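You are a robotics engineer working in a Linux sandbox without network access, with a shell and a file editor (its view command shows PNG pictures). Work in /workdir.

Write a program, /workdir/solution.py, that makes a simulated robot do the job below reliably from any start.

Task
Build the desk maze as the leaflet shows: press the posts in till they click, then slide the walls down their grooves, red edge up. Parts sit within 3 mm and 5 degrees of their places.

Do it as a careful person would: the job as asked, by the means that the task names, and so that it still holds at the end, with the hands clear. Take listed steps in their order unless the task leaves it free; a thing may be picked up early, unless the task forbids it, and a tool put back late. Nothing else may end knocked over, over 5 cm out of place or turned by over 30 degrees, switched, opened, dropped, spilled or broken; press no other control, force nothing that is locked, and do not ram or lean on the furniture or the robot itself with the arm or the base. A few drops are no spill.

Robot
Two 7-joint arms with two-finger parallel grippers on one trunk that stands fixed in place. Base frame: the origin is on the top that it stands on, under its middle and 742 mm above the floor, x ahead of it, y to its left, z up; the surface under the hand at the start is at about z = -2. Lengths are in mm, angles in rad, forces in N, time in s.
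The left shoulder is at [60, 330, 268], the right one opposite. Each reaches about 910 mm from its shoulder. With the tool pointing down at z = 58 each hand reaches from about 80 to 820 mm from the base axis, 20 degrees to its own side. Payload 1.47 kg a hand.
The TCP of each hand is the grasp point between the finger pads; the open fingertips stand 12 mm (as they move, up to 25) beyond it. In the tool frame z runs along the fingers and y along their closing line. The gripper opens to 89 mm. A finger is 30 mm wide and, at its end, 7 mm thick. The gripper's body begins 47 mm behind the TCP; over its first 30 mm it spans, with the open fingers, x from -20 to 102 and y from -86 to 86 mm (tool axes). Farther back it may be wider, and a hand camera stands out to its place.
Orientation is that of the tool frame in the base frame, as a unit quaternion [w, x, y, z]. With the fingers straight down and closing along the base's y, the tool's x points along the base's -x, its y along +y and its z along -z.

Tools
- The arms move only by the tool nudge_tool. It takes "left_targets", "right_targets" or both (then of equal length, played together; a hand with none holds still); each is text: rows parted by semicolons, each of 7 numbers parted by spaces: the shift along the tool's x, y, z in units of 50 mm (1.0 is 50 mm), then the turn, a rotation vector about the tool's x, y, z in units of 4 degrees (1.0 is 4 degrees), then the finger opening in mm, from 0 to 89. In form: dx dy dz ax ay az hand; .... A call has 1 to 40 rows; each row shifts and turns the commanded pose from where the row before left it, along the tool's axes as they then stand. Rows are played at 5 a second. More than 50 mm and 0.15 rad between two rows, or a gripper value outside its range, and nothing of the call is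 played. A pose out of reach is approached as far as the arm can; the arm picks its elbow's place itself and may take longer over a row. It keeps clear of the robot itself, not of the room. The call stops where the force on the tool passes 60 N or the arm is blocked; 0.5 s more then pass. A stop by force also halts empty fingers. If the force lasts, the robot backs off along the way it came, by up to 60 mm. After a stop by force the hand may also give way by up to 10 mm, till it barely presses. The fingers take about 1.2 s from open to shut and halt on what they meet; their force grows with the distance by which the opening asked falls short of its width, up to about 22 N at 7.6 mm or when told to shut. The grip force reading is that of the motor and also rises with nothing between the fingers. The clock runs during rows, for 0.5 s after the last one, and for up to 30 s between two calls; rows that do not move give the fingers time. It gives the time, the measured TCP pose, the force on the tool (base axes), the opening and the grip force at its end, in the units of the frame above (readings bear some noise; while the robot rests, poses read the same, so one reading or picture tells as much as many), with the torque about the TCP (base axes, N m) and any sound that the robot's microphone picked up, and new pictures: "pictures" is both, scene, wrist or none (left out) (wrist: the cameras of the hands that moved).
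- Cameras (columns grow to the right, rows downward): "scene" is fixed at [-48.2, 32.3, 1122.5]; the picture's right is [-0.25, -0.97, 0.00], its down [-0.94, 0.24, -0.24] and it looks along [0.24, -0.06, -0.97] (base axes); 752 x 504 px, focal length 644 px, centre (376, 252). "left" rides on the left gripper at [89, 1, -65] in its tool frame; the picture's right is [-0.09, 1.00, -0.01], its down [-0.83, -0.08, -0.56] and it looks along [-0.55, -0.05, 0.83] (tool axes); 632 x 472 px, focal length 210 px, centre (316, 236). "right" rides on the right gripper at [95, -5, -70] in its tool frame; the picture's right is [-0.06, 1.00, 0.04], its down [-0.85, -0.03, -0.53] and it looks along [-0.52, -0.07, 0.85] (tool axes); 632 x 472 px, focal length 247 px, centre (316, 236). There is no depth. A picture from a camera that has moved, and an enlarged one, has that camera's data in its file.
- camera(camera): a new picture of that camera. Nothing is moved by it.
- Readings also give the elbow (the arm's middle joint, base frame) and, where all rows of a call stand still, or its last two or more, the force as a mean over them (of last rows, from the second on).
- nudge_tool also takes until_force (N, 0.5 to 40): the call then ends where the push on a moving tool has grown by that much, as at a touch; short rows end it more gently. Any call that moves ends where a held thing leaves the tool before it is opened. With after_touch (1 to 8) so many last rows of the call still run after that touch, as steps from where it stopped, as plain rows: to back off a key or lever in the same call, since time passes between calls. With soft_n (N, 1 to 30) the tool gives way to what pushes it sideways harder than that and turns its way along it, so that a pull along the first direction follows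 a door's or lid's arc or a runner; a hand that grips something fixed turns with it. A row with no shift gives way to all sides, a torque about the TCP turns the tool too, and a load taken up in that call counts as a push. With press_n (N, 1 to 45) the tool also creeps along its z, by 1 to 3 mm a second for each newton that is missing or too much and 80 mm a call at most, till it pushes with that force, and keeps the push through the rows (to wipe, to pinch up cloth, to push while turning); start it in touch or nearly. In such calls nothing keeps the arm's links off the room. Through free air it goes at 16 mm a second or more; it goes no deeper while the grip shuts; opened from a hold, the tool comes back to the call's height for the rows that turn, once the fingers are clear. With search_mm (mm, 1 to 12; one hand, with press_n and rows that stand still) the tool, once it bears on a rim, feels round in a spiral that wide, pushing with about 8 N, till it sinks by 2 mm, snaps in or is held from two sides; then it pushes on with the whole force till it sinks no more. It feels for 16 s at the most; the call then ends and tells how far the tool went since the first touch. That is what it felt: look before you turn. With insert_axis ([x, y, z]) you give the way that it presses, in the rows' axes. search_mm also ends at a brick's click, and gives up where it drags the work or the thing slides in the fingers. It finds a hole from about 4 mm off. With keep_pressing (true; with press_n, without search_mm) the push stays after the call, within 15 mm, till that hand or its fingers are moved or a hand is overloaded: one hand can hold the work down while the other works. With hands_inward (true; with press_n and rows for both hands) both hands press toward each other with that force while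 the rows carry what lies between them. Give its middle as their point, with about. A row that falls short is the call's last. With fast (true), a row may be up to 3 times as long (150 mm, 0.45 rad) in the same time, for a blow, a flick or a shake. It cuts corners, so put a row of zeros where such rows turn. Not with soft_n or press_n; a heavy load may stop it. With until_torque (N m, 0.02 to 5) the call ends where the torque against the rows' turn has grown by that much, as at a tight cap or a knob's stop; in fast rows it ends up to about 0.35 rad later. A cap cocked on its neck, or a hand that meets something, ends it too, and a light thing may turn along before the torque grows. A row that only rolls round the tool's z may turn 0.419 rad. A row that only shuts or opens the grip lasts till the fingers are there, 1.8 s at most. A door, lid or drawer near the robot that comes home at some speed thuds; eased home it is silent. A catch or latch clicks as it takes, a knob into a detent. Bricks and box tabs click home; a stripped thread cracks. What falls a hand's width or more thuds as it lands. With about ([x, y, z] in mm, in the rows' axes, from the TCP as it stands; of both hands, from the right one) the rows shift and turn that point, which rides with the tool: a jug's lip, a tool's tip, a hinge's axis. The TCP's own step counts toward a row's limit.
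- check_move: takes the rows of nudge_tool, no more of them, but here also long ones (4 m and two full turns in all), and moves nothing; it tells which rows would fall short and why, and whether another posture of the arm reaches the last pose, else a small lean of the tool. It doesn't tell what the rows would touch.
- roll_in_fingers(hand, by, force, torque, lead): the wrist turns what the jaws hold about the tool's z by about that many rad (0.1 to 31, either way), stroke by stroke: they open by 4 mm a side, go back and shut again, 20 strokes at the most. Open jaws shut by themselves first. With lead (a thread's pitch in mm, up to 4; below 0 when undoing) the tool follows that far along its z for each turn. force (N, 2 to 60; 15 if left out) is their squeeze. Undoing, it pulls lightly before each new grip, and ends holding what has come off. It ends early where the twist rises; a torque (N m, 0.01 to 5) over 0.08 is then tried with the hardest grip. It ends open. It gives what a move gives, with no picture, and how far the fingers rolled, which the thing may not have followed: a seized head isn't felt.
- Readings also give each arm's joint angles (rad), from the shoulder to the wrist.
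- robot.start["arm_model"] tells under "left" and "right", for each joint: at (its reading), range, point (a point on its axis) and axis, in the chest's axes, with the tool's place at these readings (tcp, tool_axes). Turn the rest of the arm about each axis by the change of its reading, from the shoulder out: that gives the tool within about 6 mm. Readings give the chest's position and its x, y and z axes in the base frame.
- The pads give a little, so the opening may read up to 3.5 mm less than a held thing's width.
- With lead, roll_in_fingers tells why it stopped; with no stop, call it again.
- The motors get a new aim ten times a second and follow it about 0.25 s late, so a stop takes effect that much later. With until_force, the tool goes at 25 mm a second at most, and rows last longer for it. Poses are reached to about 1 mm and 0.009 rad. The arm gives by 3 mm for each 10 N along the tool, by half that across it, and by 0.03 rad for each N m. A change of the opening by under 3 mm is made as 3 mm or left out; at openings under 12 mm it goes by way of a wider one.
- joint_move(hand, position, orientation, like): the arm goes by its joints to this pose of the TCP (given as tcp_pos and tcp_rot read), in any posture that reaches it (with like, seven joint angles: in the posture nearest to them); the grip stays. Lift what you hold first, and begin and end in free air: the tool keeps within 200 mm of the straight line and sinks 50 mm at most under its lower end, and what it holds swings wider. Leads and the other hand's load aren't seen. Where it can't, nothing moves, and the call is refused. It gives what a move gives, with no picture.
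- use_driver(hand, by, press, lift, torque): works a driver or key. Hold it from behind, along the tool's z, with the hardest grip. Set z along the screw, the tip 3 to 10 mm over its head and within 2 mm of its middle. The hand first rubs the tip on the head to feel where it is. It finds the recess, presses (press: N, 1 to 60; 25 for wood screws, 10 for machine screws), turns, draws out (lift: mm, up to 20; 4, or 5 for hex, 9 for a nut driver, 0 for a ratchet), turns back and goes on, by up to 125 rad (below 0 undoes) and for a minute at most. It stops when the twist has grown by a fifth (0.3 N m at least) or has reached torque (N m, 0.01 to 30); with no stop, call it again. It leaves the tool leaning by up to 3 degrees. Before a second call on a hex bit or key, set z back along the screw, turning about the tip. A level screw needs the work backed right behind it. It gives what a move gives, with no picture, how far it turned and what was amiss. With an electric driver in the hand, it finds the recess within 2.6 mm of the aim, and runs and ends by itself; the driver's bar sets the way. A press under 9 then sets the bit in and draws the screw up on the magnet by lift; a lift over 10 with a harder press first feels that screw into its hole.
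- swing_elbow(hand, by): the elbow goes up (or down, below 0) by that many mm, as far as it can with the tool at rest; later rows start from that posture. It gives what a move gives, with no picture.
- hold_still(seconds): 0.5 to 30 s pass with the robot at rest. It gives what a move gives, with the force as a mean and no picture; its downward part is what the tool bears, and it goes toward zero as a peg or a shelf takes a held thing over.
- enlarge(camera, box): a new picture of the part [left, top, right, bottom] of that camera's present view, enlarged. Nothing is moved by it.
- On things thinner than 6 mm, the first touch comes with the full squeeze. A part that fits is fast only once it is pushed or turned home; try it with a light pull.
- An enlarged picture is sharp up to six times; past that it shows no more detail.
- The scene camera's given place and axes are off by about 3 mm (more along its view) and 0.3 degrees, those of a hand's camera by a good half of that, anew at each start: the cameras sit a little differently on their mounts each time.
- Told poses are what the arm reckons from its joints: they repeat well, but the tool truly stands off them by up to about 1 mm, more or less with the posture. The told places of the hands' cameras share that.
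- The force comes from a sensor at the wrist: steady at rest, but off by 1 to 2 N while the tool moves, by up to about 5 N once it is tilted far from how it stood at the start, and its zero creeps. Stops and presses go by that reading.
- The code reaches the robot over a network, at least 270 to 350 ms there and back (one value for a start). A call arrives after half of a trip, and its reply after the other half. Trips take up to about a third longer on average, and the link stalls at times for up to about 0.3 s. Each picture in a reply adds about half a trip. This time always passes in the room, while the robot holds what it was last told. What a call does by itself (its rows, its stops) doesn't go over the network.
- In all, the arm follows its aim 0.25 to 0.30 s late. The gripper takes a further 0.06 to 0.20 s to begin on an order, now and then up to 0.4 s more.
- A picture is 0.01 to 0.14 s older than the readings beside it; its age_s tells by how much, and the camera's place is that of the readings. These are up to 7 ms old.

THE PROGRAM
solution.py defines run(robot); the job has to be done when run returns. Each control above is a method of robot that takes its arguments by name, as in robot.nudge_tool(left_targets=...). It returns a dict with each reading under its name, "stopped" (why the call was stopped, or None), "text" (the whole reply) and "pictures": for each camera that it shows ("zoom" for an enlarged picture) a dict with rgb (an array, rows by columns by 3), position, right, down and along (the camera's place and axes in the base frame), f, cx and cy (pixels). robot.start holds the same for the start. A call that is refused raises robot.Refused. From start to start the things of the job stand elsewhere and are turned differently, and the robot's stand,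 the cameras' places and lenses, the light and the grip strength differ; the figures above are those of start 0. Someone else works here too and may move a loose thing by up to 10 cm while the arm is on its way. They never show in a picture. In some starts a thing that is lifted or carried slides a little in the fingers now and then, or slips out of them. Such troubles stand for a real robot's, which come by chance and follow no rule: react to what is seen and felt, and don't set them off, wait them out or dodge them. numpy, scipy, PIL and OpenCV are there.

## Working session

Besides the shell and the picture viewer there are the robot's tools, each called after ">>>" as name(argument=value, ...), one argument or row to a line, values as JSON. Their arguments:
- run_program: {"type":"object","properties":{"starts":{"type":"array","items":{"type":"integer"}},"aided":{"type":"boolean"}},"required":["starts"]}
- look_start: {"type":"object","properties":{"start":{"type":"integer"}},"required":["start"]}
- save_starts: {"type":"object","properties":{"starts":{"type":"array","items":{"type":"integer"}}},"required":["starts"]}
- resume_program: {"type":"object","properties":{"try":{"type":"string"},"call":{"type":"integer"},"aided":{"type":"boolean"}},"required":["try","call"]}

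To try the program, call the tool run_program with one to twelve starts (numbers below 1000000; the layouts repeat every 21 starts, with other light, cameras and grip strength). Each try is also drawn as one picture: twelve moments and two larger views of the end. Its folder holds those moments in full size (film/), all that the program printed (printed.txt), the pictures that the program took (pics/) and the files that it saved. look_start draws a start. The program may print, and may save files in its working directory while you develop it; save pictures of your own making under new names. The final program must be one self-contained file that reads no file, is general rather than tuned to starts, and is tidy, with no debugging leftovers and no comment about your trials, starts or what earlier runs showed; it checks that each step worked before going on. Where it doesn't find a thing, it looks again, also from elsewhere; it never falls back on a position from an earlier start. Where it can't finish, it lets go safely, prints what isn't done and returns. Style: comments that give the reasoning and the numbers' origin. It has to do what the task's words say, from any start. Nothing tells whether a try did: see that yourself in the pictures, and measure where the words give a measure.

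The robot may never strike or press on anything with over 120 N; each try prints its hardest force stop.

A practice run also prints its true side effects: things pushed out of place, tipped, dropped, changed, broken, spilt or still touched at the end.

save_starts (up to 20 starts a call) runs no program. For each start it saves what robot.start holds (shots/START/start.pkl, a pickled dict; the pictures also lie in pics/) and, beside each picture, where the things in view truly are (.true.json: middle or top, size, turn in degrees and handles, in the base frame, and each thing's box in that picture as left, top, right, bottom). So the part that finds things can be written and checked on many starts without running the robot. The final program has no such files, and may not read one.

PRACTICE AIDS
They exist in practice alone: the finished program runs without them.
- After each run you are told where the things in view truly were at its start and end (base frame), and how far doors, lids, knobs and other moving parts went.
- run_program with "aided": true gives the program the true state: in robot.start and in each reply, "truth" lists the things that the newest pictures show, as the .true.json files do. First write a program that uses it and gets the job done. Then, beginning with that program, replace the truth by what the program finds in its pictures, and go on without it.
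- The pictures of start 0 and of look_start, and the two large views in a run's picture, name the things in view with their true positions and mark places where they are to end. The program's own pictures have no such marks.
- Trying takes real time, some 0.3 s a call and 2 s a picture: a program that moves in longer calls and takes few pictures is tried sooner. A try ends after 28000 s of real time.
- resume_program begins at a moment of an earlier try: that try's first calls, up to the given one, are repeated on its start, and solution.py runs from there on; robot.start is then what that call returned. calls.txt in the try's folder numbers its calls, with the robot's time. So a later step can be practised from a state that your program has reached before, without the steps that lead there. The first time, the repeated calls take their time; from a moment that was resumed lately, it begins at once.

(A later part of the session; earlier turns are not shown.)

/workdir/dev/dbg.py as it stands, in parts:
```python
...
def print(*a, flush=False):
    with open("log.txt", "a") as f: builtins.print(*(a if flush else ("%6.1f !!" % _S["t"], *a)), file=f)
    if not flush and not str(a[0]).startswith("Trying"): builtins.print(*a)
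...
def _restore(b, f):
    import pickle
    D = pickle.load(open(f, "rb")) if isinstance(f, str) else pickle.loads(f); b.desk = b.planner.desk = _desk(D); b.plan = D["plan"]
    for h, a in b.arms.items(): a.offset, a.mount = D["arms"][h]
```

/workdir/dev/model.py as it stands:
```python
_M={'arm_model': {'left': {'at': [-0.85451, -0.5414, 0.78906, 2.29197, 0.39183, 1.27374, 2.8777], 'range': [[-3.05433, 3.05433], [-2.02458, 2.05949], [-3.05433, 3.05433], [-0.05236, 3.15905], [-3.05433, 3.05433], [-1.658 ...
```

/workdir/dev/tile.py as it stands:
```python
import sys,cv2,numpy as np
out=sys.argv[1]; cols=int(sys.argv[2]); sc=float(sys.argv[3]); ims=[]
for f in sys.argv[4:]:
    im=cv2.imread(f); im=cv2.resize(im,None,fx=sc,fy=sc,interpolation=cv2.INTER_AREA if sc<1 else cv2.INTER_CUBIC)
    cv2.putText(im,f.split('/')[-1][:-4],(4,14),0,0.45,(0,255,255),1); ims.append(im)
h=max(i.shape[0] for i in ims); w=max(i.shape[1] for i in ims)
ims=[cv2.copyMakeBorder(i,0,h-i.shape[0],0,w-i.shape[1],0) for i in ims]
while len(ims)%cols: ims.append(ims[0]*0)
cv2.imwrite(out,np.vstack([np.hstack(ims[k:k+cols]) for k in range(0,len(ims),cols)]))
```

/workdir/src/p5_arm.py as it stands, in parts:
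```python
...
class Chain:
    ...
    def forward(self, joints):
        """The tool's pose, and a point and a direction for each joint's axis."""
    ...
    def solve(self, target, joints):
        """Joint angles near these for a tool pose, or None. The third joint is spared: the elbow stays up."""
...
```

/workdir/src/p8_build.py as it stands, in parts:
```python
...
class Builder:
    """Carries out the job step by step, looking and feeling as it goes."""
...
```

```bash
cd /workdir; cat src/p4*.py src/p6*.py
```

```text
# -------------------------------------------------------------------------- the parts

FITS = 0.58  # the picture of a part bears out 0.7 or more of its edges, that of another thing under 0.5
OUTER, INNER, RED = range(3)  # kinds of edges: white on a darker ground, white on white, red on anything


class Shape:
    """A part as white and red boxes, with points along their edges for fitting.

    The origin is the middle of the part's body and z points to its red face.
    """

    def __init__(self, kind, white, red, scale, spacing):
        self.kind = kind
        self.boxes = scale * np.array([*white, *red])
        self.bounds = np.array([self.boxes.min((0, 1)), self.boxes.max((0, 1))])
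        self.size = self.bounds[1] - self.bounds[0]
        rows = []
        for k, bounds in enumerate(self.boxes):
            is_red = k >= len(white)
            others = np.delete(self.boxes, k, 0)[is_red * len(white):]
            for along, a, b in itertools.product(range(3), (0, 1), (0, 1)):
                u, v = (along + 1) % 3, (along + 2) % 3
                low, high = bounds[:, along]
                gap = spacing / 2 if high - low < 15 else spacing  # short edges fix the ends
                count = int((high - low) / gap) if high - low > 1 else 0
                for t in (np.arange(count) + 1) / (count + 1):
                    point = np.zeros(3)
                    point[[along, u, v]] = low + t * (high - low), bounds[a, u], bounds[b, v]
                    faces = (2 * a - 1) * np.eye(3)[u], (2 * b - 1) * np.eye(3)[v]
                    if not ((others[:, 0] < point + 0.01) & (point - 0.01 < others[:, 1])).all(1).any():
                        rows.append((point, np.eye(3)[along], faces, is_red))
        self.points, self.tangents, self.faces, self.red = (np.array(c) for c in zip(*rows))

    def edges(self, view, frame, every=1):
        """The edge points that face the camera, their outward normals in the picture, and their kinds."""
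        eye = apply(inverse(frame), view.eye)
        facing = (np.einsum("nkd,nd->nk", self.faces, eye - self.points) > 0).sum(1)
        chosen = np.flatnonzero((facing == 1) | (facing == 2) & ~self.red)[::every]
        chosen = chosen[~crossed(self.points[chosen], eye, self.boxes)]
        points, tangents = self.points[chosen], self.tangents[chosen]
        out = unit(np.cross(tangents, eye - points))
        out *= np.where(np.sum(out * self.faces[chosen].sum(1), 1, keepdims=True) < 0, -1, 1)
        backed = crossed(2 * (points + 0.4 * out) - eye, eye, self.boxes) | (facing[chosen] == 2)
        # An edge and the eye span a plane; its normal, in the camera's axes, is that of the edge's image.
        normals = unit(out @ (inverse(view.frame) @ frame)[:2, :3].T)
        return points, normals, np.where(self.red[chosen], RED, np.where(backed, INNER, OUTER))


def post_shape(scale):
    top, half = HEIGHT / 2, WIDTH / 2
    signs = list(itertools.product((-1, 1), repeat=2))
    ribs = [box((a * GROOVE / 2, a * half), (b * GROOVE / 2, b * half), (-top, top - CAP)) for a, b in signs]
    # The peg's last 2.5 mm taper to half its width.
    core = [box(CORE, CORE, (2.5 - top - PEG, top - CAP)), box(CORE / 2, CORE / 2, (-top - PEG, 0.9 - top - PEG))]
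    caps = [box((a * CORE / 2, a * half), (b * CORE / 2, b * half), (top - CAP, top)) for a, b in signs]
    return Shape("post", ribs + core, caps + [box(CORE, CORE, (top - CAP, top))], scale, 1.2)


def wall_shape(scale):
    top = HEIGHT / 2
    white = [box(WALL_BODY, WIDTH, (-top, top - CAP)), box(WALL_LENGTH, TONGUE, (-top, top - CAP))]
    return Shape("wall", white, [box(WALL_BODY, WIDTH, (top - CAP, top))], scale, 2.0)


def nudged(frame, axes, change):
    """`frame` shifted along and turned about `axes` by the six numbers of `change`."""
    return pose(frame[:3, 3] + axes @ change[:3], rotation(axes @ change[3:]) @ frame[:3, :3])


def edge_layers(view):
    """Brightness and redness. White stands out best in the red channel, as the mat is green."""
    return np.log(view.rgb[..., 0] + 8), 2 * np.clip(redness(view.rgb), 0.1, 0.9)


def strength(white, red, kinds):
    """How well a fall in brightness or redness suits an edge. In shade, white may be the darker side."""
    return np.where(kinds == RED, red, np.maximum(white, np.where(kinds == INNER, -1, -0.4) * white))


def match_part(view, shape, guesses, axes, spread, solids):
    """Slide each guess over a coarse map of the picture's edges: [(score, guess, shift along axes)]."""
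    cell = max(shape.size.max() / 55 * view.pixels_per_mm(guesses[0][:3, 3]), 1.0)
    small = [cv2.resize(layer, None, fx=1 / cell, fy=1 / cell, interpolation=cv2.INTER_AREA)
             for layer in edge_layers(view)]
    slopes = [(cv2.Sobel(layer, -1, 1, 0) + 1j * cv2.Sobel(layer, -1, 0, 1)) / -4 for layer in small]
    known = cv2.resize(view.covered([grown(solid, 1.5) for solid in solids]), small[0].shape[::-1])
    maps = np.full((3, 24, *np.add(known.shape, 2)), 0.15, np.float32)
    for kind, k in itertools.product(range(3), range(24)):
        falls = [(slope * np.exp(-1j * k * np.pi / 12)).real for slope in slopes]
        white, red = (fall * (fall / (np.abs(slope) + 1e-6)) ** 10 for fall, slope in zip(falls, slopes))
        answer = np.tanh(np.maximum(strength(white, red, kind), 0) / 0.25).astype(np.float32)
        answer = cv2.GaussianBlur(cv2.dilate(answer, None), (0, 0), 0.8)
        maps[kind, k, 1:-1, 1:-1] = np.where(known, 0.15 + 0.3 * answer, answer)  # those edges are spoken for

    middle = guesses[0][:3, 3]
    effect = (view.project(middle + axes.T) - view.project(middle)).T * spread[:3] / cell
    reach = np.ceil(np.abs(effect).sum(1)).astype(int)
    steps = np.mgrid[-reach[0]:reach[0] + 1, -reach[1]:reach[1] + 1].reshape(2, -1).T
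    shifts = steps @ np.linalg.pinv(effect).T
    steps, shifts = (column[np.abs(shifts).max(1) <= 1] for column in (steps, shifts))
    matches = []
    for guess in guesses:
        points, normals, kinds = shape.edges(view, guess, every=3)
        cells = ((view.project(apply(guess, points)) + 0.5) // cell).astype(int) + 1
        columns, rows = (np.clip(cells[:, k] + steps[:, k, None], 0, maps.shape[3 - k] - 1) for k in (0, 1))
        directions = np.round(bearing(normals.T) * 12 / np.pi).astype(int) % 24
        score = maps[kinds, directions, rows, columns] @ weights(normals) - 0.02 * np.sum(shifts ** 2, 1)
        matches.append((score.max(), guess, shifts[score.argmax()] * spread[:3]))
    return sorted(matches, key=lambda match: -match[0])


def lengthwise(normals):
    """Which edge points belong to the long sides. Those fit wherever the part has slid along them."""
    return np.abs(normals @ np.linalg.eigh(normals.T @ normals)[1][:, 1]) > 0.9


def weights(normals):
    """Weights that give the ends as much say as the long sides."""
    sides = lengthwise(normals)
    return 0.5 / np.where(sides, sides.sum(), (~sides).sum())


def fit_part(view, shape, guesses, axes, spread, solids=(), tries=2):
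    """Lay a part's edges on those of the picture.

    `spread` says how far the part may be from a guess, along and about `axes`. The
    guesses that match best are refined by least squares on the edges found nearby.
    Returns the best pose and the share of its edges that the picture bears out.
    """
    density = view.pixels_per_mm(guesses[0][:3, 3])
    spread = np.asarray(spread, float)
    layers = [cv2.GaussianBlur(layer, (0, 0), max(0.15 * density, 0.9)) for layer in edge_layers(view)]

    def refine(guess, change):
        for reach in (shape.size.max() / 25, shape.size.max() / 40, 1.0, 0.7, 0.7):
            frame = nudged(guess, axes, change)
            points, normals, kinds = shape.edges(view, frame)
            shown = view.shows(apply(frame, points), solids, border=6)
            points, normals, kinds = points[shown], normals[shown], kinds[shown]
            if len(points) < 25:
                return guess, 0.0
            pixels = view.project(apply(frame, points))
            offsets = np.linspace(-1, 1, 41) * max(reach * density, 2.5)
            inner, outer = ((pixels + (offsets[:, None, None] + gap) * normals).astype(np.float32)
                            for gap in (-1.5, 1.5))
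            slope = strength(*(cv2.remap(layer, inner, None, cv2.INTER_LINEAR, borderMode=cv2.BORDER_REPLICATE)
                               - cv2.remap(layer, outer, None, cv2.INTER_LINEAR, borderMode=cv2.BORDER_REPLICATE)
                               for layer in layers), kinds)
            # Of several edges within reach, a near one goes before a stronger one.
            crests = (slope[1:-1] >= slope[:-2]) & (slope[1:-1] > slope[2:]) & (slope[1:-1] > 0.05)
            merit = crests * np.tanh(slope[1:-1] / 0.2) * (1 - 0.7 * (offsets[1:-1, None] / offsets[-1]) ** 2)
            found, trust = offsets[1:-1][merit.argmax(0)], merit.max(0)

            def misfit(x):
                moved = view.project(apply(nudged(guess, axes, x), points)) - pixels
                across = (np.sum(moved * normals, 1) - found) / density / 0.15
                # Points on one edge err alike, so all of them count as some 20 sightings.
                return np.r_[np.sign(across) * np.sqrt(np.log1p(across ** 2) * trust * 20 / len(points)),
                             2 * x / spread]

            change = least_squares(misfit, change, x_scale=spread, max_nfev=12).x
        borne_out = np.minimum(2 * trust, 1) * (np.abs(found) < max(0.35 * density, 1))
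        sides = lengthwise(normals)
        return nudged(guess, axes, change), np.sqrt(np.prod([borne_out[group].sum() / max(group.sum(), 8)
                                                            for group in (sides, ~sides)]))

    return max((refine(guess, np.r_[moved, 0, 0, 0])
                for _, guess, moved in match_part(view, shape, guesses, axes, spread, solids)[:tries]),
               key=lambda fit: fit[1])


def resting_poses(shape, frame, eye, levels, pitches=(0,), roll_step=90):
    """Ways in which a part that is seen about like `frame` may rest on one of these levels."""
    long = shape.size.argmax()
    flat = turn(y=np.pi / 2) if long == 2 else np.eye(4)  # its length along x
    # A post's four sides are alike but not its ends; a wall's ends are alike but not its sides.
    rolls = np.arange(0, 90 if long == 2 else 360, roll_step)
    yaws = bearing(frame[:, long]) / DEG + np.add.outer((0, 180)[:1 + (long == 2)], np.arange(-28, 29, 7)).ravel()
    ray = apply(frame, shape.bounds.mean(0)) - eye
    poses = []
    for level, yaw, pitch, roll in itertools.product(levels, yaws, pitches, rolls):
        turned = turn(z=yaw * DEG) @ turn(y=pitch * DEG) @ turn(x=roll * DEG) @ flat
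        height = level + np.abs(turned[2, :3]) @ shape.size / 2
        poses.append(shift(*(eye + ray * (height - eye[2]) / ray[2])) @ turned @ shift(*-shape.bounds.mean(0)))
    return poses


def locate_part(view, shape, frame, levels, solids):
    """Fit a loose part that is near `frame`: first as resting level, then as propped on something."""
    reach = max(shape.size.max() / 4, 14)
    level = fit_part(view, shape, resting_poses(shape, frame, view.eye, levels),
                     np.eye(3), (reach, reach, 0.5, 0.02, 0.02, 0.15), solids, tries=3)
    if level[1] > 0.72:
        return level
    guesses = (resting_poses(shape, frame, view.eye, levels, range(-35, 36, 7), 15)
               + resting_poses(shape, frame, view.eye, max(levels) + np.array([WIDTH, HEIGHT])))
    propped = fit_part(view, shape, guesses, np.eye(3), (reach, reach, 5, 0.2, 0.2, 0.2), solids, tries=6)
    return propped if propped[1] > level[1] + 0.1 else level


def spot_walls(view, level, scale):
    """Poses of walls that stand on `level`, found by their red tops."""
    red = redness(cv2.GaussianBlur(view.rgb, (0, 0), 0.6))
    found = []
    for frame, length, width, fill, colours in patches(view, red > 0.4, level + HEIGHT * scale):
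        if (abs(length / scale - WALL_BODY) < 9 and 7 < width / scale < 19 and fill > 0.6
                and np.median(redness(colours)) > 0.5):
            found.append(frame @ shift(z=-HEIGHT / 2 * scale))
    return found


def spot_bars(view, centre, half, length, width):
    """White bars of this size on the level of `centre`: [(pose, contrast)], x along the bar.

    A bar counts by the least of its contrasts to the strips along both sides and
    across both ends, so longer or broader white things do not answer.
    """
    step = length / 20
    image, to_base = view.flattened(shift(*centre), half, step)
    # White is bright in both red and blue; the mat and the board are dark in both.
    dim, bright = np.moveaxis(np.log(np.sort(image[..., ::2], 2) + 8), 2, 0).copy()
    size = int((length / 2 + 18) / step)
    y, x = np.mgrid[-size:size + 1, -size:size + 1] * step
    angles = np.arange(18) * 10 * DEG
    scores = []
    for angle in angles:
        along, across = x * np.cos(angle) + y * np.sin(angle), y * np.cos(angle) - x * np.sin(angle)

        def mean(layer, a0, a1, c0, c1):
            area = ((along >= a0) & (along <= a1) & (across >= c0) & (across <= c1)).astype(np.float32)
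            return cv2.filter2D(layer, -1, area / area.sum(), borderType=cv2.BORDER_REPLICATE)

        a, c = length / 2, width / 2
        inside = np.min([mean(dim, k * a / 3.3, (k + 2) * a / 3.3, 1 - c, c - 1) for k in (-3, -1, 1)], 0)
        around = np.sort([mean(bright, -a, a, c + 5, c + 10), mean(bright, -a, a, -c - 10, -c - 5),
                          mean(bright, a + 8, a + 14, -c, c), mean(bright, -a - 14, -a - 8, -c, c)], 0)
        scores.append(inside - 0.6 * around[3] - 0.4 * around[2])
    best, which = np.max(scores, 0), np.argmax(scores, 0)
    tops = (best == ndimage.maximum_filter(best, 17)) & (best > 0.1)
    return [(pose(to_base((c, r))) @ turn(z=angles[which[r, c]]), best[r, c]) for r, c in np.argwhere(tops)]


# --------------------------------------------------------------------------- the desk

class Part:
    """A loose part."""

    def __init__(self, shape, frame, distance=np.inf):
        self.shape, self.frame = shape, frame
        self.distance = distance  # of the nearest camera that has seen it there
        self.cost = 1.0  # of taking it, when last planned
        self.setbacks = 0  # while in a hand
        self.failures = collections.Counter()  # by the traits of the grasps that failed on it

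    @property
    def solid(self):
        return self.frame, self.shape.bounds


class Desk:
    """What is known of the things on the table."""

    def __init__(self, board, shoulders, views):
        self.board = board
        self.shapes = {"post": post_shape(board.scale), "wall": wall_shape(board.scale)}
        self.built = {"post": list(CORNERS), "wall": []}
        self.loose = []
        self.dismissed = []  # poses of what has turned out not to be a part
        # The robot's fixed parts: the camera mast on its foot and bracket, and the arms' columns.
        self.stand = [*rod((-3, 0, 0), (-3, 0, 65), 52), (np.eye(4), box((-100, 70), 54, (60, 105))),
                      *rod((-15, 0, 100), (-45, 0, 900), 22)]
        for x, y, z in shoulders:
            self.stand += rod((x, y, 0), (x, y, 16), 63) + rod((x, y, 0), (x, y, z + 50), 50)
        self.mat = Mat(board)
        for view in views:
            self.mat.add(view)
        self.leaflet = find_leaflet(self.mat)

    def seat(self, kind, place):
        """The pose of a post at a node, or of a wall on an edge."""
        if kind == "post":
            return self.board.at(place, HEIGHT / 2)
        return self.board.at(np.add(*place) / 2, HEIGHT / 2) @ turn(z=bearing(np.subtract(*place)))

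    def maze(self):
        return [(self.seat(kind, place), self.shapes[kind].bounds)
                for kind, places in self.built.items() for place in places]

    def slab(self):
        return self.board.frame, self.board.scale * box(
            3 * PITCH + 2 * BOARD_RIM, 2 * PITCH + 2 * BOARD_RIM, (-BOARD_THICK, 0))

    def things(self, but=None):
        """All that a hand has to keep off, apart from the robot itself: table, board, then the rest."""
        table = self.mat.plane, box(3000, 3000, (-500, 0))
        return [table, self.slab(), grown(self.leaflet, 6), *self.maze(),
                *(part.solid for part in self.loose if part is not but)]

    def level(self, point):
        """The height of what is under a point: the board or the table."""
        frame, bounds = self.slab()
        over = (np.abs(apply(inverse(frame), point)[:2]) < bounds[1, :2]).all()
        return self.board.z if over else self.board.table

    def levels_near(self, frame):
        """The heights on which the ends of a part at this pose may rest."""
        return sorted({self.level(point) for point in frame[:3, 3] + corners(box(60, 60, 0))})

    def follow(self, off):
        """The board is loose and may creep. A sighting is off by as much, so it counts by half."""
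        self.board = Board(*(self.board.numbers + np.r_[off[:2] / 2, 0, 0, 0]))

    def parts(self, kind):
        return [part for part in self.loose if part.shape.kind == kind]

    def notice(self, view, centre, half):
        """Take note of the standing walls and the free-lying posts within `half` of `centre`."""
        scale, table = self.board.scale, self.board.table
        self.mat.add(view)
        for frame in spot_walls(view, table, scale):
            self.enter(view, "wall", frame)
        ring = np.array([(np.cos(a), np.sin(a), 0) for a in np.arange(24) * np.pi / 12]) * 32
        for frame, contrast in spot_bars(view, (*centre[:2], table + (WIDTH - 4) * scale), half,
                                         (HEIGHT + 2) * scale, WIDTH * scale):
            # Labels, strips and highlights stand out less, or have less mat around them.
            if contrast * self.mat.bare(frame[:3, 3] + ring).mean() ** 2 > 0.25:
                self.enter(view, "post", frame @ shift(z=(4 - WIDTH / 2) * scale) @ turn(y=np.pi / 2))

    def enter(self, view, kind, frame):
        """Add a sighting on the table to the list of loose parts, unless something known accounts for it."""
        shape, middle = self.shapes[kind], frame[:3, 3]
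        distance = np.linalg.norm(view.eye - middle)
        known = [part for part in self.parts(kind) if clearance([part.solid], [(frame, shape.bounds)]) < -1]
        screens = [self.leaflet, *self.stand, *self.maze()]
        if kind == "post":
            screens += [part.solid for part in self.parts("wall")]
        top = apply(frame, 1.1 * corners(shape.bounds))
        top = top[top[:, 2] > middle[2]]
        if (self.level(middle) != self.board.table or distance > 1.7 * (view.eye[2] - middle[2])
                or any(apart(other, frame) < 14 for other in self.dismissed) or not view.shows(top).all()
                or not view.shows(top.mean(0), [grown(solid, 3) for solid in screens]).all()):
            return
        if not known:
            self.loose.append(Part(shape, frame, distance))
        elif distance < known[0].distance:
            known[0].frame, known[0].distance = frame, distance

    def suspects(self, view, kind, centre):
        """Rough poses of red or white things that nothing known accounts for, the likeliest part first."""
        board, length = self.board, self.shapes[kind].size.max()
        smooth = cv2.GaussianBlur(view.rgb, (0, 0), 0.8)
        broad = np.ones((int(1.5 * HEIGHT * view.pixels_per_mm(centre)) | 1,) * 2)
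        lighter = cv2.morphologyEx(np.log(smooth[..., ::2].min(2) + 8), cv2.MORPH_TOPHAT, broad) > 0.3
        white = lighter & ~self.mat.tinted(view) & (greenness(smooth) < 0.2) & (yellowness(smooth) < 0.4)
        rims = [(board.at(node), box(WIDTH, WIDTH, 0)) for node in SOCKETS]
        known = view.covered([grown(solid, 2) for solid in self.things()[2:] + rims + self.stand + view.screens])
        mask = ndimage.binary_closing(white | (redness(smooth) > 0.4), iterations=2) & (known == 0)
        found = []
        for frame, long, wide, _, _ in patches(view, ndimage.binary_opening(mask, np.ones((3, 3))), board.z):
            # A part that has fallen or been moved lies on the board or where the mat was bare.
            line = apply(frame, np.outer(np.linspace(-0.4, 0.4, 9), (long, 0, 0)))
            new = max(self.mat.bare(line).mean(), self.level(frame[:3, 3]) == board.z)
            away = apart(frame, pose(centre))
            if 0.3 < long / length < 2 and away < 250:
                found.append((abs(np.log(long / length)) + max(1 - wide / WIDTH, 0) + away / 300 - new, frame))
        lying = turn(y=np.pi / 2) if kind == "post" else np.eye(4)
        return [frame @ lying for _, frame in sorted(found, key=lambda suspect: suspect[0])]
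```

```bash
cd /workdir/dev; cat lg.sh; cat dbg.py; cat mk.py; cat e9.py; ls ../runs | tail -20; grep -n "no clear way" ../runs/023_start72/log.txt | head -3
```

```text
#!/bin/bash
# lg.sh run t0 t1 [grep -v pattern]
awk -v a=$2 -v b=$3 '{if($1+0>0)t=$1+0} t>=a && t<=b' /workdir/runs/$1/log.txt | grep -v "${4:-XXXX}" | sed 's/  */ /g; s/; the commanded pose.*//; s/Trying again: //' | cut -c1-${W:-135}


_S = {"t": 0, "n": 0}
import builtins
def print(*a, flush=False):
    with open("log.txt", "a") as f: builtins.print(*(a if flush else ("%6.1f !!" % _S["t"], *a)), file=f)
    if not flush and not str(a[0]).startswith("Trying"): builtins.print(*a)
np.set_printoptions(precision=2, suppress=True, linewidth=200)
def _f(x):
    if isinstance(x, (float, np.floating)): return "%.2f" % x
    if isinstance(x, dict): return _f(list(x.values()))
    if isinstance(x, (list, tuple)): return "(" + ",".join(_f(v) for v in x) + ")"
    if isinstance(x, np.ndarray): return "[" + " ".join("%.2f" % v if abs(v) < 10 else "%.1f" % v for v in x.flat) + "]"
    return str(x)
def log(what, *a, pic=None):
    if what is None:
        r, h = a; _S["t"] = r["t"]
        st = r["stopped"] or ""
        if (r.get("heard") and "snap" != r.get("heard")) or (st and "as much as was asked" not in st):
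            print("%6.1f   .. %s %s heard=%s F=%s w=%s" % (r["t"], r[h + "_tcp_pos"], st[:130], r.get("heard"), r[h + "_ft_force"], r[h + "_grip_width"]), flush=True)
        for l in r["text"].split("\n"):
            if l.strip() and not l.startswith(("left_", "right_", "t:", "chest", "left joints allow", "right joints allow", "stopped", "the left tool went", "the right tool went", "heard", "head pan", "stops so far")): print("         >>", l[:200], flush=True)
        return
    name = ""
    if pic:
        v, shape, frame = pic[:3]; im = np.ascontiguousarray(np.clip(v.rgb, 0, 255).astype(np.uint8)[:, :, ::-1])
        _S["n"] += 1; name = "d%03d" % _S["n"]
        import pickle
        T = [t for t in _S.get("truth") or [] if shape.kind in t["name"]]; tr = None
        if T:
            c = apply(frame, shape.bounds.mean(0)); tr = min(T, key=lambda t: np.linalg.norm(np.array(t["centre"]) - c)); e = np.array(tr["centre"]) - c
            a += ("true", np.round(e @ pic[4][:3, :3] if len(pic) > 4 else e, 1))
        v.truth = tr
        d = dict(v.__dict__); d["rgb"] = cv2.imencode(".jpg", im, [cv2.IMWRITE_JPEG_QUALITY, 97, cv2.IMWRITE_JPEG_SAMPLING_FACTOR, cv2.IMWRITE_JPEG_SAMPLING_FACTOR_444])[1]
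        pickle.dump((d, shape.kind, shape.bounds[1, 2] / 18, frame, what, *pic[3:]), open(name + ".pkl", "wb"))
        p, n, r = shape.edges(v, frame)
        for q, rr in zip(v.project(apply(frame, p)), r):
            cv2.circle(im, (int(q[0] * 8), int(q[1] * 8)), 12, [(255,0,0),(255,0,255),(255,255,0)][rr], -1, cv2.LINE_AA, 3)
        cv2.putText(im, name, (4, 20), 0, 0.7, (0, 255, 255), 2); cv2.imwrite(name + ".jpg", im)
    print("%6.1f %s %s %s" % (_S["t"], what, " ".join(_f(x) for x in a), name), flush=True)
_run = run
def run(robot):
    import traceback
    class R:
        def __getattr__(self, k):
            f = getattr(robot, k)
            if k not in ("enlarge", "camera"): return f
            def g(**kw):
                r = f(**kw); _S["truth"] = r.get("truth"); return r
            return g
    try: _run(R())
    except Exception:
        print(traceback.format_exc()[-700:], flush=True); raise
def _dump(b):
    d = b.desk
    return dict(numbers=d.board.numbers, built=copy.deepcopy(d.built), loose=[(p.shape.kind, p.frame, p.distance) for p in d.loose], stand=d.stand, leaflet=d.leaflet,
                mat=dict(d.mat.__dict__, seen=np.packbits(d.mat.seen)), plan=b.plan, arms={h: (a.offset, a.mount) for h, a in b.arms.items()})
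def _desk(D):
    d = Desk.__new__(Desk); b = d.board = Board(*D["numbers"]); d.shapes = {"post": post_shape(b.scale), "wall": wall_shape(b.scale)}
    d.built, d.stand, d.leaflet, d.dismissed = D["built"], D["stand"], D["leaflet"], []
    d.mat = Mat(b); sh = d.mat.seen.shape; d.mat.__dict__.update(D["mat"]); d.mat.seen = np.unpackbits(d.mat.seen)[:sh[0] * sh[1]].reshape(sh) > 0
    d.loose = [Part(d.shapes[k], f, x) for k, f, x in D["loose"]]
    return d
_put = Builder.put
def _put2(self, kind, place):
    import pickle
    if place in self.desk.built[kind]: return
    _put(self, kind, place); pickle.dump(_dump(self), open("state%04d.pkl" % _S["t"], "wb"))
Builder.put = _put2
def _restore(b, f):
    import pickle
    D = pickle.load(open(f, "rb")) if isinstance(f, str) else pickle.loads(f); b.desk = b.planner.desk = _desk(D); b.plan = D["plan"]
    for h, a in b.arms.items(): a.offset, a.mount = D["arms"][h]
# python dev/mk.py [final | extra.py]
import sys,glob,re
s=''.join(open(f).read() for f in sorted(glob.glob('/workdir/src/p*.py')))
if sys.argv[1:]==['final']:
    s=''.join(l for l in s.splitlines(True) if not re.match(r'\s*log\(',l))
else:
    s+=open('/workdir/dev/dbg.py').read()+''.join(open(f).read() for f in sys.argv[1:])
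open('/workdir/solution.py','w').write(s); compile(s,'solution.py','exec'); print(s.count('\n'),'lines')

def run(robot):
    import pickle
    robot.start.update({k:v for k,v in _M.items() if k not in robot.start})
    robot.start.update(robot.hold_still(seconds=0.5))
    b=Builder(robot); a=b.arms['right']; rec=[]
    p=Part(wall_shape(1.06),shift(114.5,-257,19.2)@turn(z=168*DEG))
    def row(A,B,o):
        D=inverse(A)@B; return ' '.join('%.5f'%x for x in (*(D[:3,3]/50),*(rotation_vector(D)/(4*DEG)),o))
    for actual in (50,24):
        a.grip(actual)
        for flip,lean,sk,off in itertools.product((0,1),(0,15,-15,25,-25,35,-35),(0,12,24,36),(-20,-32,-44)):
            T,o,w,h=grasp_pose(p,Grasp(False,flip,lean*DEG,sk*DEG,off,3))
            out=unit(np.r_[T[:2,3]-(60,-330),0])
            if -T[:3,2]@out<0.28 or (actual==50 and off!=-32): continue
            A=shift(*(out*100+60*UP))@T
            try: r=robot.check_move(right_targets=row(a.aim,A,o)+'; '+row(A,T,o))['text']
            except robot.Refused as e: r='REF '+str(e)
            rec.append((actual,flip,lean,sk,off,T,o,r))
    pickle.dump(rec,open('rec.pkl','wb'))
016_start47
016_start48
016_start49
016_start50
016_start51
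017_start51
018_start51
019_start65
019_start67
019_start68
019_start72
020_start72
021_start67
022_start67
023_start47
023_start49
023_start50
023_start64
023_start67
023_start72
67: 388.6 !! Trying again: the left arm has no clear way
68: 390.7 !! Trying again: the left arm has no clear way
69: 392.8 !! Trying again: the left arm has no clear way
```

```bash
cd /workdir/dev; W=200 ./lg.sh 023_start72 340 395; tail -8 ../runs/023_start72/log.txt | cut -c1-200; ls ../runs/023_start72 | head -30; grep -n " 38[0-9]\.\| 39[0-2]\." ../runs/023_start72/calls.txt | cut -c1-220 | head -20
```

```text
 345.3 inspect post [0.46 -0.22 0.25] [-0.00 -0.03 -0.02] 0.89 true [135.1 -174.2 58.6] d015
 349.6 felt -0.48 
 349.6 inspect post [0.20 0.21 -0.48] [0.01 -0.25 0.02] 0.86 true [134.6 -174.4 33.7] d016
 349.6 socket (1,1) left [-0.15 0.20 0.00] 
 355.5 settled [-0.50 -0.55 10.5] [-0.26 0.29 -0.26] 
 357.7 lowered 4.00 [-0.04 -0.35 1.02] [0.00 -0.40 1.20] 
 360.1 pressed 18.00 True [0.16 -0.10 0.12] [0.20 -0.40 1.10] 
 363.4 sits [0.08 0.11 -0.32] 
 363.4 BUILT post (1,1) 
 363.4 fetch post [457.0 250.6 0.14] left 2.42 (False,1,0.00,0.00,-15,6.00) 0 [0.20 -0.03 0.00 2.37 0.00 0.80 3.00] 
 371.3 examine post [462.5 249.2 0.18] [-0.56 0.62 0.04] [-1.00 -0.00 0.00] 0.83 true [-0.40 -0.30 -0.20] d017
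 371.3 take left 2.23 (False,0,0.00,0.00,-15,3.00) 0 
 385.1 gripped -0.21 12.80 12.77 [-0.43 0.43 0.29] 
 388.6 !! the left arm has no clear way
 390.7 !! the left arm has no clear way
 392.8 !! the left arm has no clear way
 394.9 !! the left arm has no clear way
 454.6 !! Trying again: the left arm has no clear way
 456.4 set down [500.1 455.4 20.3] 
 456.4 !! Trying again: the left arm has no clear way
 456.4 !! Not finished: the post at (2, 1) would not go in.
 456.4 !! Posts missing: [(2, 1), (3, 1), (1, 2), (2, 2)]
 456.4 !! Walls missing: [((1, 0), (1, 1)), ((2, 1), (2, 2)), ((0, 2), (1, 2)), ((1, 2), (2, 2)), ((2, 2), (3, 2)), ((0, 0), (0, 1)), ((3, 0), (3, 1)), ((0, 1), (0, 2)), ((3, 1), (3, 2)), ((0, 0), (1,
 458.2 set down [500.1 455.4 20.3] 
 458.2 !! The left hand stays where it is: the left arm has no clear way
calls.txt
d001.jpg
d001.pkl
d002.jpg
d002.pkl
d003.jpg
d003.pkl
d004.jpg
d004.pkl
d005.jpg
d005.pkl
d006.jpg
d006.pkl
d007.jpg
d007.pkl
d008.jpg
d008.pkl
d009.jpg
d009.pkl
d010.jpg
d010.pkl
d011.jpg
d011.pkl
d012.jpg
d012.pkl
d013.jpg
d013.pkl
d014.jpg
d014.pkl
d015.jpg
203:203 380.1 s nudge_tool
204:204 383.4 s nudge_tool
205:205 385.1 s nudge_tool
206:206 388.6 s nudge_tool
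207:207 390.7 s nudge_tool
208:208 392.8 s nudge_tool
```

```bash
cd /workdir/dev; grep "!!\|BUILT\|drag" ../runs/023_start49/log.txt | cut -c1-130 | sed 's/Trying again: //' | head -70
```

```text
 166.2 BUILT post (1,0) 
 232.9 BUILT post (2,0) 
 306.3 BUILT post (0,1) 
 376.2 BUILT post (1,1) 
 447.3 BUILT post (2,1) 
 551.6 BUILT post (3,1) 
 656.1 BUILT post (1,2) 
 906.6 !! there is no post where one was seen
 992.3 !! there is no post where one was seen
1000.4 !! a post lies where no hand gets at it
1000.4 !! the right arm has no clear way
1248.1 !! there is no post where one was seen
1535.0 !! no post is to be found
1579.2 !! there is no post where one was seen
1835.7 !! no post is to be found
2088.8 !! no post is to be found
2169.6 !! there is no post where one was seen
2177.5 !! a post lies where no hand gets at it
2177.5 !! the right arm has no clear way
2280.8 !! there is no post where one was seen
2429.7 !! there is no post where one was seen
2635.4 !! there is no post where one was seen
2663.6 !! there is no post where one was seen
2897.7 !! there is no post where one was seen
3051.3 !! there is no post where one was seen
3367.9 !! no post is to be found
3520.8 BUILT post (2,2) 
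3565.5 BUILT wall ((1,0),(1,1)) 
3611.7 BUILT wall ((2,1),(2,2)) 
3656.1 BUILT wall ((0,2),(1,2)) 
3695.6 BUILT wall ((1,2),(2,2)) 
3740.1 BUILT wall ((2,2),(3,2)) 
3786.6 BUILT wall ((0,0),(0,1)) 
3829.3 BUILT wall ((3,0),(3,1)) 
3871.3 BUILT wall ((0,1),(0,2)) 
3918.2 BUILT wall ((3,1),(3,2)) 
3962.6 BUILT wall ((0,0),(1,0)) 
4007.2 BUILT wall ((1,0),(2,0)) 
4056.6 BUILT wall ((2,0),(3,0)) 
4056.6 !! The maze is built.
```

```bash
cd /workdir/dev; head -c 600 model.py; echo; cat > e10.py <<'EOF'

def run(robot):
    import os
    robot.start.update({k:v for k,v in _M.items() if k not in robot.start})
    robot.start.update(robot.hold_still(seconds=0.5))
    b=Builder(robot); a=b.arms['left']
    print(a.joints, a.told, a.chain.low, a.chain.high, os.getcwd())
    try:
        _restore(b,'/workdir/runs/023_start72/state0363.pkl'); print('restored')
    except Exception as e: print('no',repr(e))
    print(a.chain.solve(a.tool,a.joints), a.chain.forward(a.joints)[0])
EOF
python mk.py model.py e10.py
```

```text
_M={'arm_model': {'left': {'at': [-0.85451, -0.5414, 0.78906, 2.29197, 0.39183, 1.27374, 2.8777], 'range': [[-3.05433, 3.05433], [-2.02458, 2.05949], [-3.05433, 3.05433], [-0.05236, 3.15905], [-3.05433, 3.05433], [-1.65806, 3.10669], [-3.05433, 3.05433]], 'point': [[60.0, 330.0, 0.0], [60.0, 330.0, 0.0], [-39.1, 216.1, 251.1], [9.8, 215.6, 270.2], [354.0, 277.6, 238.2], [354.0, 277.6, 238.2], [427.3, 297.4, 141.2]], 'axis': [[0.0, 0.0, -1.0], [-0.7543, 0.6565, 0.0], [0.3383, 0.3887, -0.857], [-0.132, 0.9213, 0.3657], [-0.9231, -0.2487, 0.2932], [-0.2599, 0.9656, 0.0006], [0.0006, -0.0005, 1.0
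2030 lines
```

>>> resume_program(
  try="023_start72",
  call=206,
)

```text
start 72: the program ran to its end; ended at 391 s after 3 calls; force stops 0; side effects: dm post is still touched; picture: runs/024_start72/film.png
truly, at the start (base frame, mm): short wall middle [264.0, 288.0, 13.0], turned -64.0 degrees; short wall middle [448.0, -185.0, 13.0], turned -11.0 degrees; short wall middle [168.0, 298.0, 13.0], turned -9.0 degrees; short wall middle [421.0, -295.0, 13.0], turned 3.0 degrees; short wall middle [529.0, 329.0, 13.0], turned -72.0 degrees; short wall middle [152.0, -272.0, 13.0], turned 97.0 degrees; short wall middle [350.0, 492.0, 13.0], turned -153.0 degrees; short wall middle [124.0, -51.0, 13.0], turned 97.0 degrees; short wall middle [402.0, 273.0, 13.0], turned 101.0 degrees; short wall middle [421.0, -250.0, 13.0], turned 6.0 degrees; short wall middle [466.0, 347.0, 13.0], turned -82.0 degrees; short wall middle [534.0, -129.0, 13.0], turned -84.0 degrees; grooved post middle [458.0, 250.0, 0.0], turned 149.0 degrees; grooved post middle [200.0, 451.0, 0.0], turned 131.0 degrees; grooved post middle [157.0, 390.0, 0.0], turned 178.0 degrees; grooved post middle [146.0, 194.0, 0.0], turned 15.0 degrees
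truly, at the end (base frame, mm): short wall middle [264.0, 288.0, 13.0], turned -64.0 degrees; short wall middle [448.0, -185.0, 13.0], turned -11.0 degrees; short wall middle [168.0, 298.0, 13.0], turned -9.0 degrees; short wall middle [421.0, -295.0, 13.0], turned 3.0 degrees; short wall middle [529.0, 329.0, 13.0], turned -72.0 degrees; short wall middle [152.0, -272.0, 13.0], turned 97.0 degrees; short wall middle [350.0, 492.0, 13.0], turned -153.0 degrees; short wall middle [124.0, -51.0, 13.0], turned 97.0 degrees; short wall middle [402.0, 273.0, 13.0], turned 101.0 degrees; short wall middle [421.0, -250.0, 13.0], turned 6.0 degrees; short wall middle [466.0, 347.0, 13.0], turned -82.0 degrees; short wall middle [534.0, -129.0, 13.0], turned -84.0 degrees; grooved post middle [458.0, 251.0, 113.0], turned 98.0 degrees; grooved post middle [200.0, 451.0, 0.0], turned 131.0 degrees; grooved post middle [157.0, 390.0, 0.0], turned 178.0 degrees; grooved post middle [146.0, 194.0, 0.0], turned 15.0 degrees
[ 1.86  0.68 -1.76  2.4   0.79  1.06  2.47] [[ -0.97   0.26  -0.   448.1 ]
 [  0.26   0.97  -0.   253.6 ]
 [  0.    -0.    -1.   133.6 ]
 [  0.     0.     0.     1.  ]] [-3.02 -1.5  -1.2  -0.02 -3.02 -1.63 -3.02] [3.02 2.03 1.2  3.13 3.02 3.08 3.02] /workdir/runs/024_start72
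restored
None [[ -0.97   0.26  -0.   448.01]
 [  0.26   0.97  -0.   253.67]
 [  0.    -0.    -1.   133.74]
 [  0.     0.     0.     1.  ]]
```

```bash
cd /workdir/dev; W=170 ./lg.sh 023_start49 656 1010 | sed 's/true \[.*\] d/d/'
```

```text
 656.1 sits [-0.45 -0.37 -0.31] 
 656.1 BUILT post (1,2) 
 665.4 search post [384.8 59.6 -4.06] 1 0 ([414.5 26.1],[425.0 245.5],[333.6 235.4],[471.5 11.0],[458.5 79.2],[347.7 283.8],[555.4 241.9]) d031
 665.4 examine post [414.9 32.5 18.5] [0.46 6.38 6.14] [-1.00 0.00 0.00] 0.18 d032
 665.4 examine post [441.7 222.8 29.1] [16.6 -22.8 16.8] [-0.81 0.13 -0.58] 0.22 d033
 665.4 examine post [329.1 211.5 32.3] [-4.53 -23.9 20.0] [-0.78 0.34 0.53] 0.28 d034
 665.4 examine post [481.8 3.69 5.90] [10.4 -7.33 -6.43] [-0.14 0.98 -0.11] 0.28 d035
 690.0 search post [361.3 197.6 -4.06] 1 0 ([443.5 210.6],[263.5 15.6],[413.2 30.2],[239.2 268.4],[135.4 295.3],[559.1 317.8]) d036
 690.0 examine post [440.8 211.9 29.7] [-2.74 1.28 17.3] [-0.41 0.71 -0.58] 0.27 d037
 690.0 examine post [252.1 25.9 12.1] [-11.4 10.3 -0.21] [-0.39 0.66 -0.65] 0.28 d038
 690.0 examine post [406.6 27.3 25.2] [-6.60 -2.85 12.9] [-0.68 0.73 -0.02] 0.33 d039
 690.0 examine post [223.5 256.5 2.08] [-15.7 -11.9 -10.2] [-1.00 -0.00 -0.00] 0.33 d040
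 718.8 search post [468.0 -190.0 -4.06] 1 0 ([361.8 -24.1],[672.3 -163.3],[299.0 -45.6],[683.2 -110.4]) d041
 718.8 examine post [376.8 -31.1 33.5] [15.0 -7.05 21.1] [-0.78 0.01 0.62] 0.72 d042
 718.8 examine post [679.0 -163.4 2.08] [6.69 -0.12 -10.3] [-1.00 0.00 0.00] 0.33 d043
 718.8 examine post [291.5 -36.6 2.09] [-7.52 9.00 -10.2] [-1.00 0.00 0.00] 0.35 d044
 718.8 examine post [681.0 -98.9 2.07] [-2.19 11.5 -10.3] [-1.00 0.00 0.00] 0.37 d045
 743.6 search post [357.0 460.6 -4.06] 1 0 ([362.9 286.4],[282.4 269.7],[437.2 272.3],[513.1 344.0],[521.4 273.4],[141.7 374.7],[351.7 703.7]) d0
 743.6 examine post [345.8 285.1 2.09] [-17.1 -1.29 -10.2] [-1.00 -0.00 -0.00] 0.36 d047
 743.6 examine post [264.2 284.4 18.5] [-18.2 14.6 6.14] [-1.00 0.00 -0.00] 0.30 d048
 743.6 examine post [436.0 286.8 29.5] [-1.17 14.5 17.1] [-0.85 -0.11 0.51] 0.54 d049
 743.6 examine post [514.4 337.9 10.1] [1.39 -6.15 -2.24] [-0.94 0.21 0.28] 0.37 d050
 772.9 search post [265.8 -194.1 -4.06] 1 0 ([284.2 -48.7],[127.2 -268.3],[252.3 55.0],[138.2 -319.4]) d051
 772.9 examine post [285.9 -53.3 18.5] [1.72 -4.68 6.14] [-1.00 0.00 -0.00] 0.26 d052
 772.9 examine post [117.9 -267.2 6.59] [-9.29 1.10 -5.73] [-0.91 0.38 0.15] 0.43 d053
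 772.9 examine post [250.9 61.9 2.09] [-1.34 6.93 -10.2] [-1.00 0.00 0.00] 0.22 d054
 772.9 examine post [135.4 -327.1 2.08] [-2.82 -7.64 -10.2] [-1.00 -0.00 0.00] 0.07 d055
 803.6 search post [164.9 397.4 -4.06] 1 0 ([144.3 351.7],[-24.7 409.6],[323.4 280.3],[235.0 267.0],[129.7 272.6],[92.8 397.8]) d056
 803.6 examine post [156.7 338.8 12.7] [12.4 -12.9 0.34] [-0.55 0.60 -0.58] 0.27 d057
 803.6 examine post [-34.1 406.1 2.08] [-9.33 -3.54 -10.2] [-1.00 -0.00 0.00] 0.17 d058
 803.6 examine post [326.4 286.5 18.5] [3.05 6.17 6.14] [-1.00 0.00 0.00] 0.30 d059
 803.6 examine post [244.6 273.7 24.4] [9.65 6.72 12.1] [-0.93 -0.09 -0.35] 0.32 d060
 829.9 search post [158.3 -39.9 -4.06] 1 0 ([265.9 -44.7],[260.6 51.5],[397.7 -4.99],[131.5 -271.0],[-39.6 63.4],[-39.3 -119.8]) d061
 829.9 examine post [270.4 -45.6 2.08] [4.48 -0.90 -10.2] [-1.00 0.00 -0.00] 0.36 d062
 829.9 examine post [253.6 49.7 2.09] [-6.95 -1.80 -10.2] [-1.00 0.00 -0.00] 0.24 d063
 829.9 examine post [419.5 -2.02 2.09] [21.8 2.96 -10.2] [-1.00 -0.00 -0.00] 0.10 d064
 829.9 examine post [135.0 -283.9 2.08] [3.54 -12.9 -10.3] [-1.00 -0.00 0.00] 0.29 d065
 860.9 search post [114.6 216.4 -4.06] 1 0 ([267.6 251.4],[119.0 266.4],[237.5 134.2],[0.17 277.7],[320.6 236.8],[252.8 44.0],[-86.5 215.6],[-20.1 346.1],[-83.1 181.4],[-
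 860.9 examine post [273.3 235.0 17.3] [5.74 -16.4 4.95] [-0.70 0.41 0.59] 0.23 d067
 860.9 examine post [133.2 275.1 8.60] [14.2 8.76 -3.73] [-0.21 0.95 -0.24] 0.31 d068
 860.9 examine post [239.3 123.7 2.08] [1.77 -10.5 -10.2] [-1.00 0.00 -0.00] 0.21 d069
 860.9 examine post [6.42 279.7 14.2] [6.25 1.97 1.91] [-0.72 0.39 -0.57] 0.27 d070
 885.3 search post [555.7 -347.5 -4.06] 1 0 ([721.9 -363.3],[679.2 -429.7],[725.0 -301.3],[704.7 -429.1],[691.3 -451.8],[654.1 -530.2],[629.6 -554.7],[614.2 -562.3],[649.
 885.3 examine post [728.7 -363.1 2.09] [6.79 0.20 -10.2] [-1.00 -0.00 -0.00] 0.27 d072
 885.3 examine post [668.9 -434.1 2.09] [-10.2 -4.46 -10.2] [-1.00 -0.00 -0.00] 0.24 d073
 885.3 examine post [734.7 -300.2 2.09] [9.71 1.08 -10.2] [-1.00 0.00 0.00] 0.28 d074
 885.3 examine post [701.1 -440.9 6.37] [-3.67 -11.8 -5.96] [-0.97 0.20 0.16] 0.62 d075
 885.3 fetch post [701.1 -440.9 6.37] right 4.23 (False,0,0.00,0.00,-19,6.00) 0 [-0.14 0.69 -0.00 1.33 0.00 1.12 -1.89] 
 906.6 examine post [695.7 -423.7 12.0] [-5.32 17.2 5.64] [-0.82 0.16 -0.56] 0.35 d076
 906.6 !! there is no post where one was seen
 912.3 search post [701.1 -440.9 -4.06] 1 0 ([721.4 -362.4],[690.1 -433.9],[754.8 -415.9],[731.3 -302.5],[638.8 -551.3],[607.6 -525.3],[579.3 -518.5]) true [-342.1 516.9 
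 912.3 examine post [727.9 -362.3 2.09] [6.50 0.11 -10.2] [-1.00 -0.00 0.00] 0.31 d078
 912.3 examine post [686.9 -429.8 5.43] [-3.15 4.10 -6.90] [-0.23 0.97 -0.04] 0.50 d079
 912.3 examine post [746.1 -419.8 4.96] [-8.62 -3.88 -7.37] [-0.96 -0.22 0.15] 0.56 d080
 912.3 examine post [731.7 -302.8 2.08] [0.42 -0.32 -10.2] [-1.00 0.00 0.00] 0.28 d081
 938.0 search post [384.8 59.6 -4.06] 1 0 ([275.2 260.1],[340.9 231.4]) d082
 938.0 examine post [263.9 264.0 13.6] [-11.4 3.93 1.29] [-0.48 0.75 -0.46] 0.31 d083
 938.0 examine post [332.3 213.6 18.5] [-8.69 -17.8 6.14] [-1.00 0.00 -0.00] 0.03 d084
 951.5 search post [361.3 197.6 -4.06] 1 0 ([517.8 194.1],[139.7 295.3],[423.2 256.9]) d085
 951.5 examine post [523.5 193.0 2.07] [5.67 -1.02 -10.3] [-1.00 -0.00 -0.00] 0.29 d086
 951.5 examine post [138.8 282.5 2.07] [-0.91 -12.8 -10.3] [-1.00 0.00 0.00] 0.27 d087
 951.5 examine post [427.3 254.6 18.5] [4.08 -2.32 6.14] [-1.00 -0.00 -0.00] 0.07 d088
 973.9 search post [468.0 -190.0 -4.06] 1 0 ([672.0 -164.4],[673.3 -105.2]) d089
 973.9 examine post [679.1 -162.9 2.08] [7.05 1.47 -10.3] [-1.00 -0.00 0.00] 0.36 d090
 973.9 examine post [683.7 -96.3 4.75] [10.4 8.98 -7.58] [-0.22 0.97 -0.01] 0.60 d091
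 973.9 fetch post [683.7 -96.3 4.75] right 2.76 (False,0,0.00,0.00,-19,6.00) 0 [0.33 0.76 0.00 1.21 0.00 1.17 1.79] 
 992.3 examine post [677.1 -101.1 2.09] [-6.68 -4.82 -2.66] [-1.00 -0.00 0.00] 0.26 d092
 992.3 !! there is no post where one was seen
1000.4 search post [683.7 -96.3 -4.06] 1 0 ([710.4 -121.9],[460.1 -17.8],[708.2 -38.7],[759.3 -92.9],[657.4 -39.0],[706.2 -240.4],[737.0 -256.0],[757.8 -198.1],[689.6 22.
1000.4 examine post [706.1 -121.9 2.09] [-4.24 -0.03 -10.2] [-1.00 -0.00 -0.00] 0.24 d094
1000.4 examine post [466.5 -16.4 31.7] [6.40 1.45 19.3] [-0.83 0.46 0.32] 0.45 d095
1000.4 examine post [700.3 -35.0 5.75] [-7.89 3.72 -6.58] [-0.42 0.91 0.01] 0.60 d096
1000.4 !! a post lies where no hand gets at it
1000.4 !! the right arm has no clear way
```

```bash
cd /workdir/dev; R=../runs/023_start49; python tile.py ../view/a.png 3 0.75 $R/d041.jpg $R/d042.jpg $R/d051.jpg $R/d075.jpg $R/d089.jpg $R/d091.jpg; W=170 ./lg.sh 023_start49 3367 3525 | sed 's/true \[.*\] d/d/' | grep -v " 0\.[0-4][0-9] d"
```

```text
3367.9 search post [131.2 594.5 -4.06] 1 0 ([196.4 401.8],[0.32 382.4]) d548
3367.9 !! no post is to be found
3381.7 search post [384.8 59.6 -4.06] 1 0 ([333.6 227.7],[474.0 13.7],[352.9 282.4],[460.0 76.2],[427.7 244.7],[555.1 237.0]) d551
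3381.7 examine post [353.2 269.1 22.9] [0.24 -13.4 10.6] [-0.66 0.74 -0.12] 0.52 d554
3409.0 search post [361.3 197.6 -4.06] 1 0 ([379.1 277.2],[446.0 209.7],[262.2 17.8],[414.5 34.2],[558.1 317.4]) d556
3409.0 examine post [255.5 43.6 28.8] [-6.74 25.8 16.5] [-0.27 0.72 -0.64] 0.69 d559
3435.9 search post [468.0 -190.0 -4.06] 1 1 ([361.5 -27.9],[298.2 -45.2],[654.8 -45.0]) d561
3435.9 examine post [376.9 -31.6 34.2] [15.4 -3.67 21.9] [-0.79 -0.00 0.61] 0.75 d562
3435.9 fetch post [460.2 -201.7 2.09] right 2.37 (False,0,0.00,0.00,-15,6.00) 0 [0.30 -0.08 -0.00 2.41 0.00 0.81 2.74] 
3451.3 examine post [456.8 -207.9 6.24] [-3.43 -6.22 4.15] [-0.88 0.48 0.02] 0.89 d564
3451.3 take right 1.79 (False,1,0.00,0.00,-19,6.00) 0 
3467.4 gripped 0.46 12.40 12.29 [0.38 0.43 1.11] 
3478.9 inspect post [-0.59 0.08 -0.17] [0.01 0.11 -0.03] 0.50 d565
3478.9 SLID post [-0.32 0.07 0.46] [0.02 5.86 0.03] 0.84 d566
3489.1 taken 12.40 [-0.17 -0.25 0.29] [-0.07 0.05 -0.02] 
3500.5 inspect post [0.96 -0.51 0.86] [0.07 -0.19 -0.07] 0.83 d567
3504.8 felt -0.16 
3504.8 inspect post [0.20 0.27 -0.17] [0.07 -0.16 -0.06] 0.81 d568
3504.8 socket (2,2) left [-0.41 -1.02 0.00] 
3510.4 settled [-0.43 -0.06 10.1] [0.10 0.07 0.13] 
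3512.3 lowered 4.00 [0.27 -0.06 1.20] [0.50 -0.40 1.00] 
3514.4 pressed 18.00 False [0.67 -0.26 1.20] [0.40 0.20 1.50] 
3516.6 pressed 30.00 True [0.29 -0.05 0.01] [-5.50 3.40 22.1] 
3520.8 sits [-0.76 -0.22 -0.31] 
3520.8 BUILT post (2,2) 
3520.8 fetch wall [319.2 -344.3 14.4] right 0.52 (False,0,0.00,0.00,0,6.00) 0 [-0.06 -0.64 -0.00 2.88 0.00 0.90 0.50] 
```

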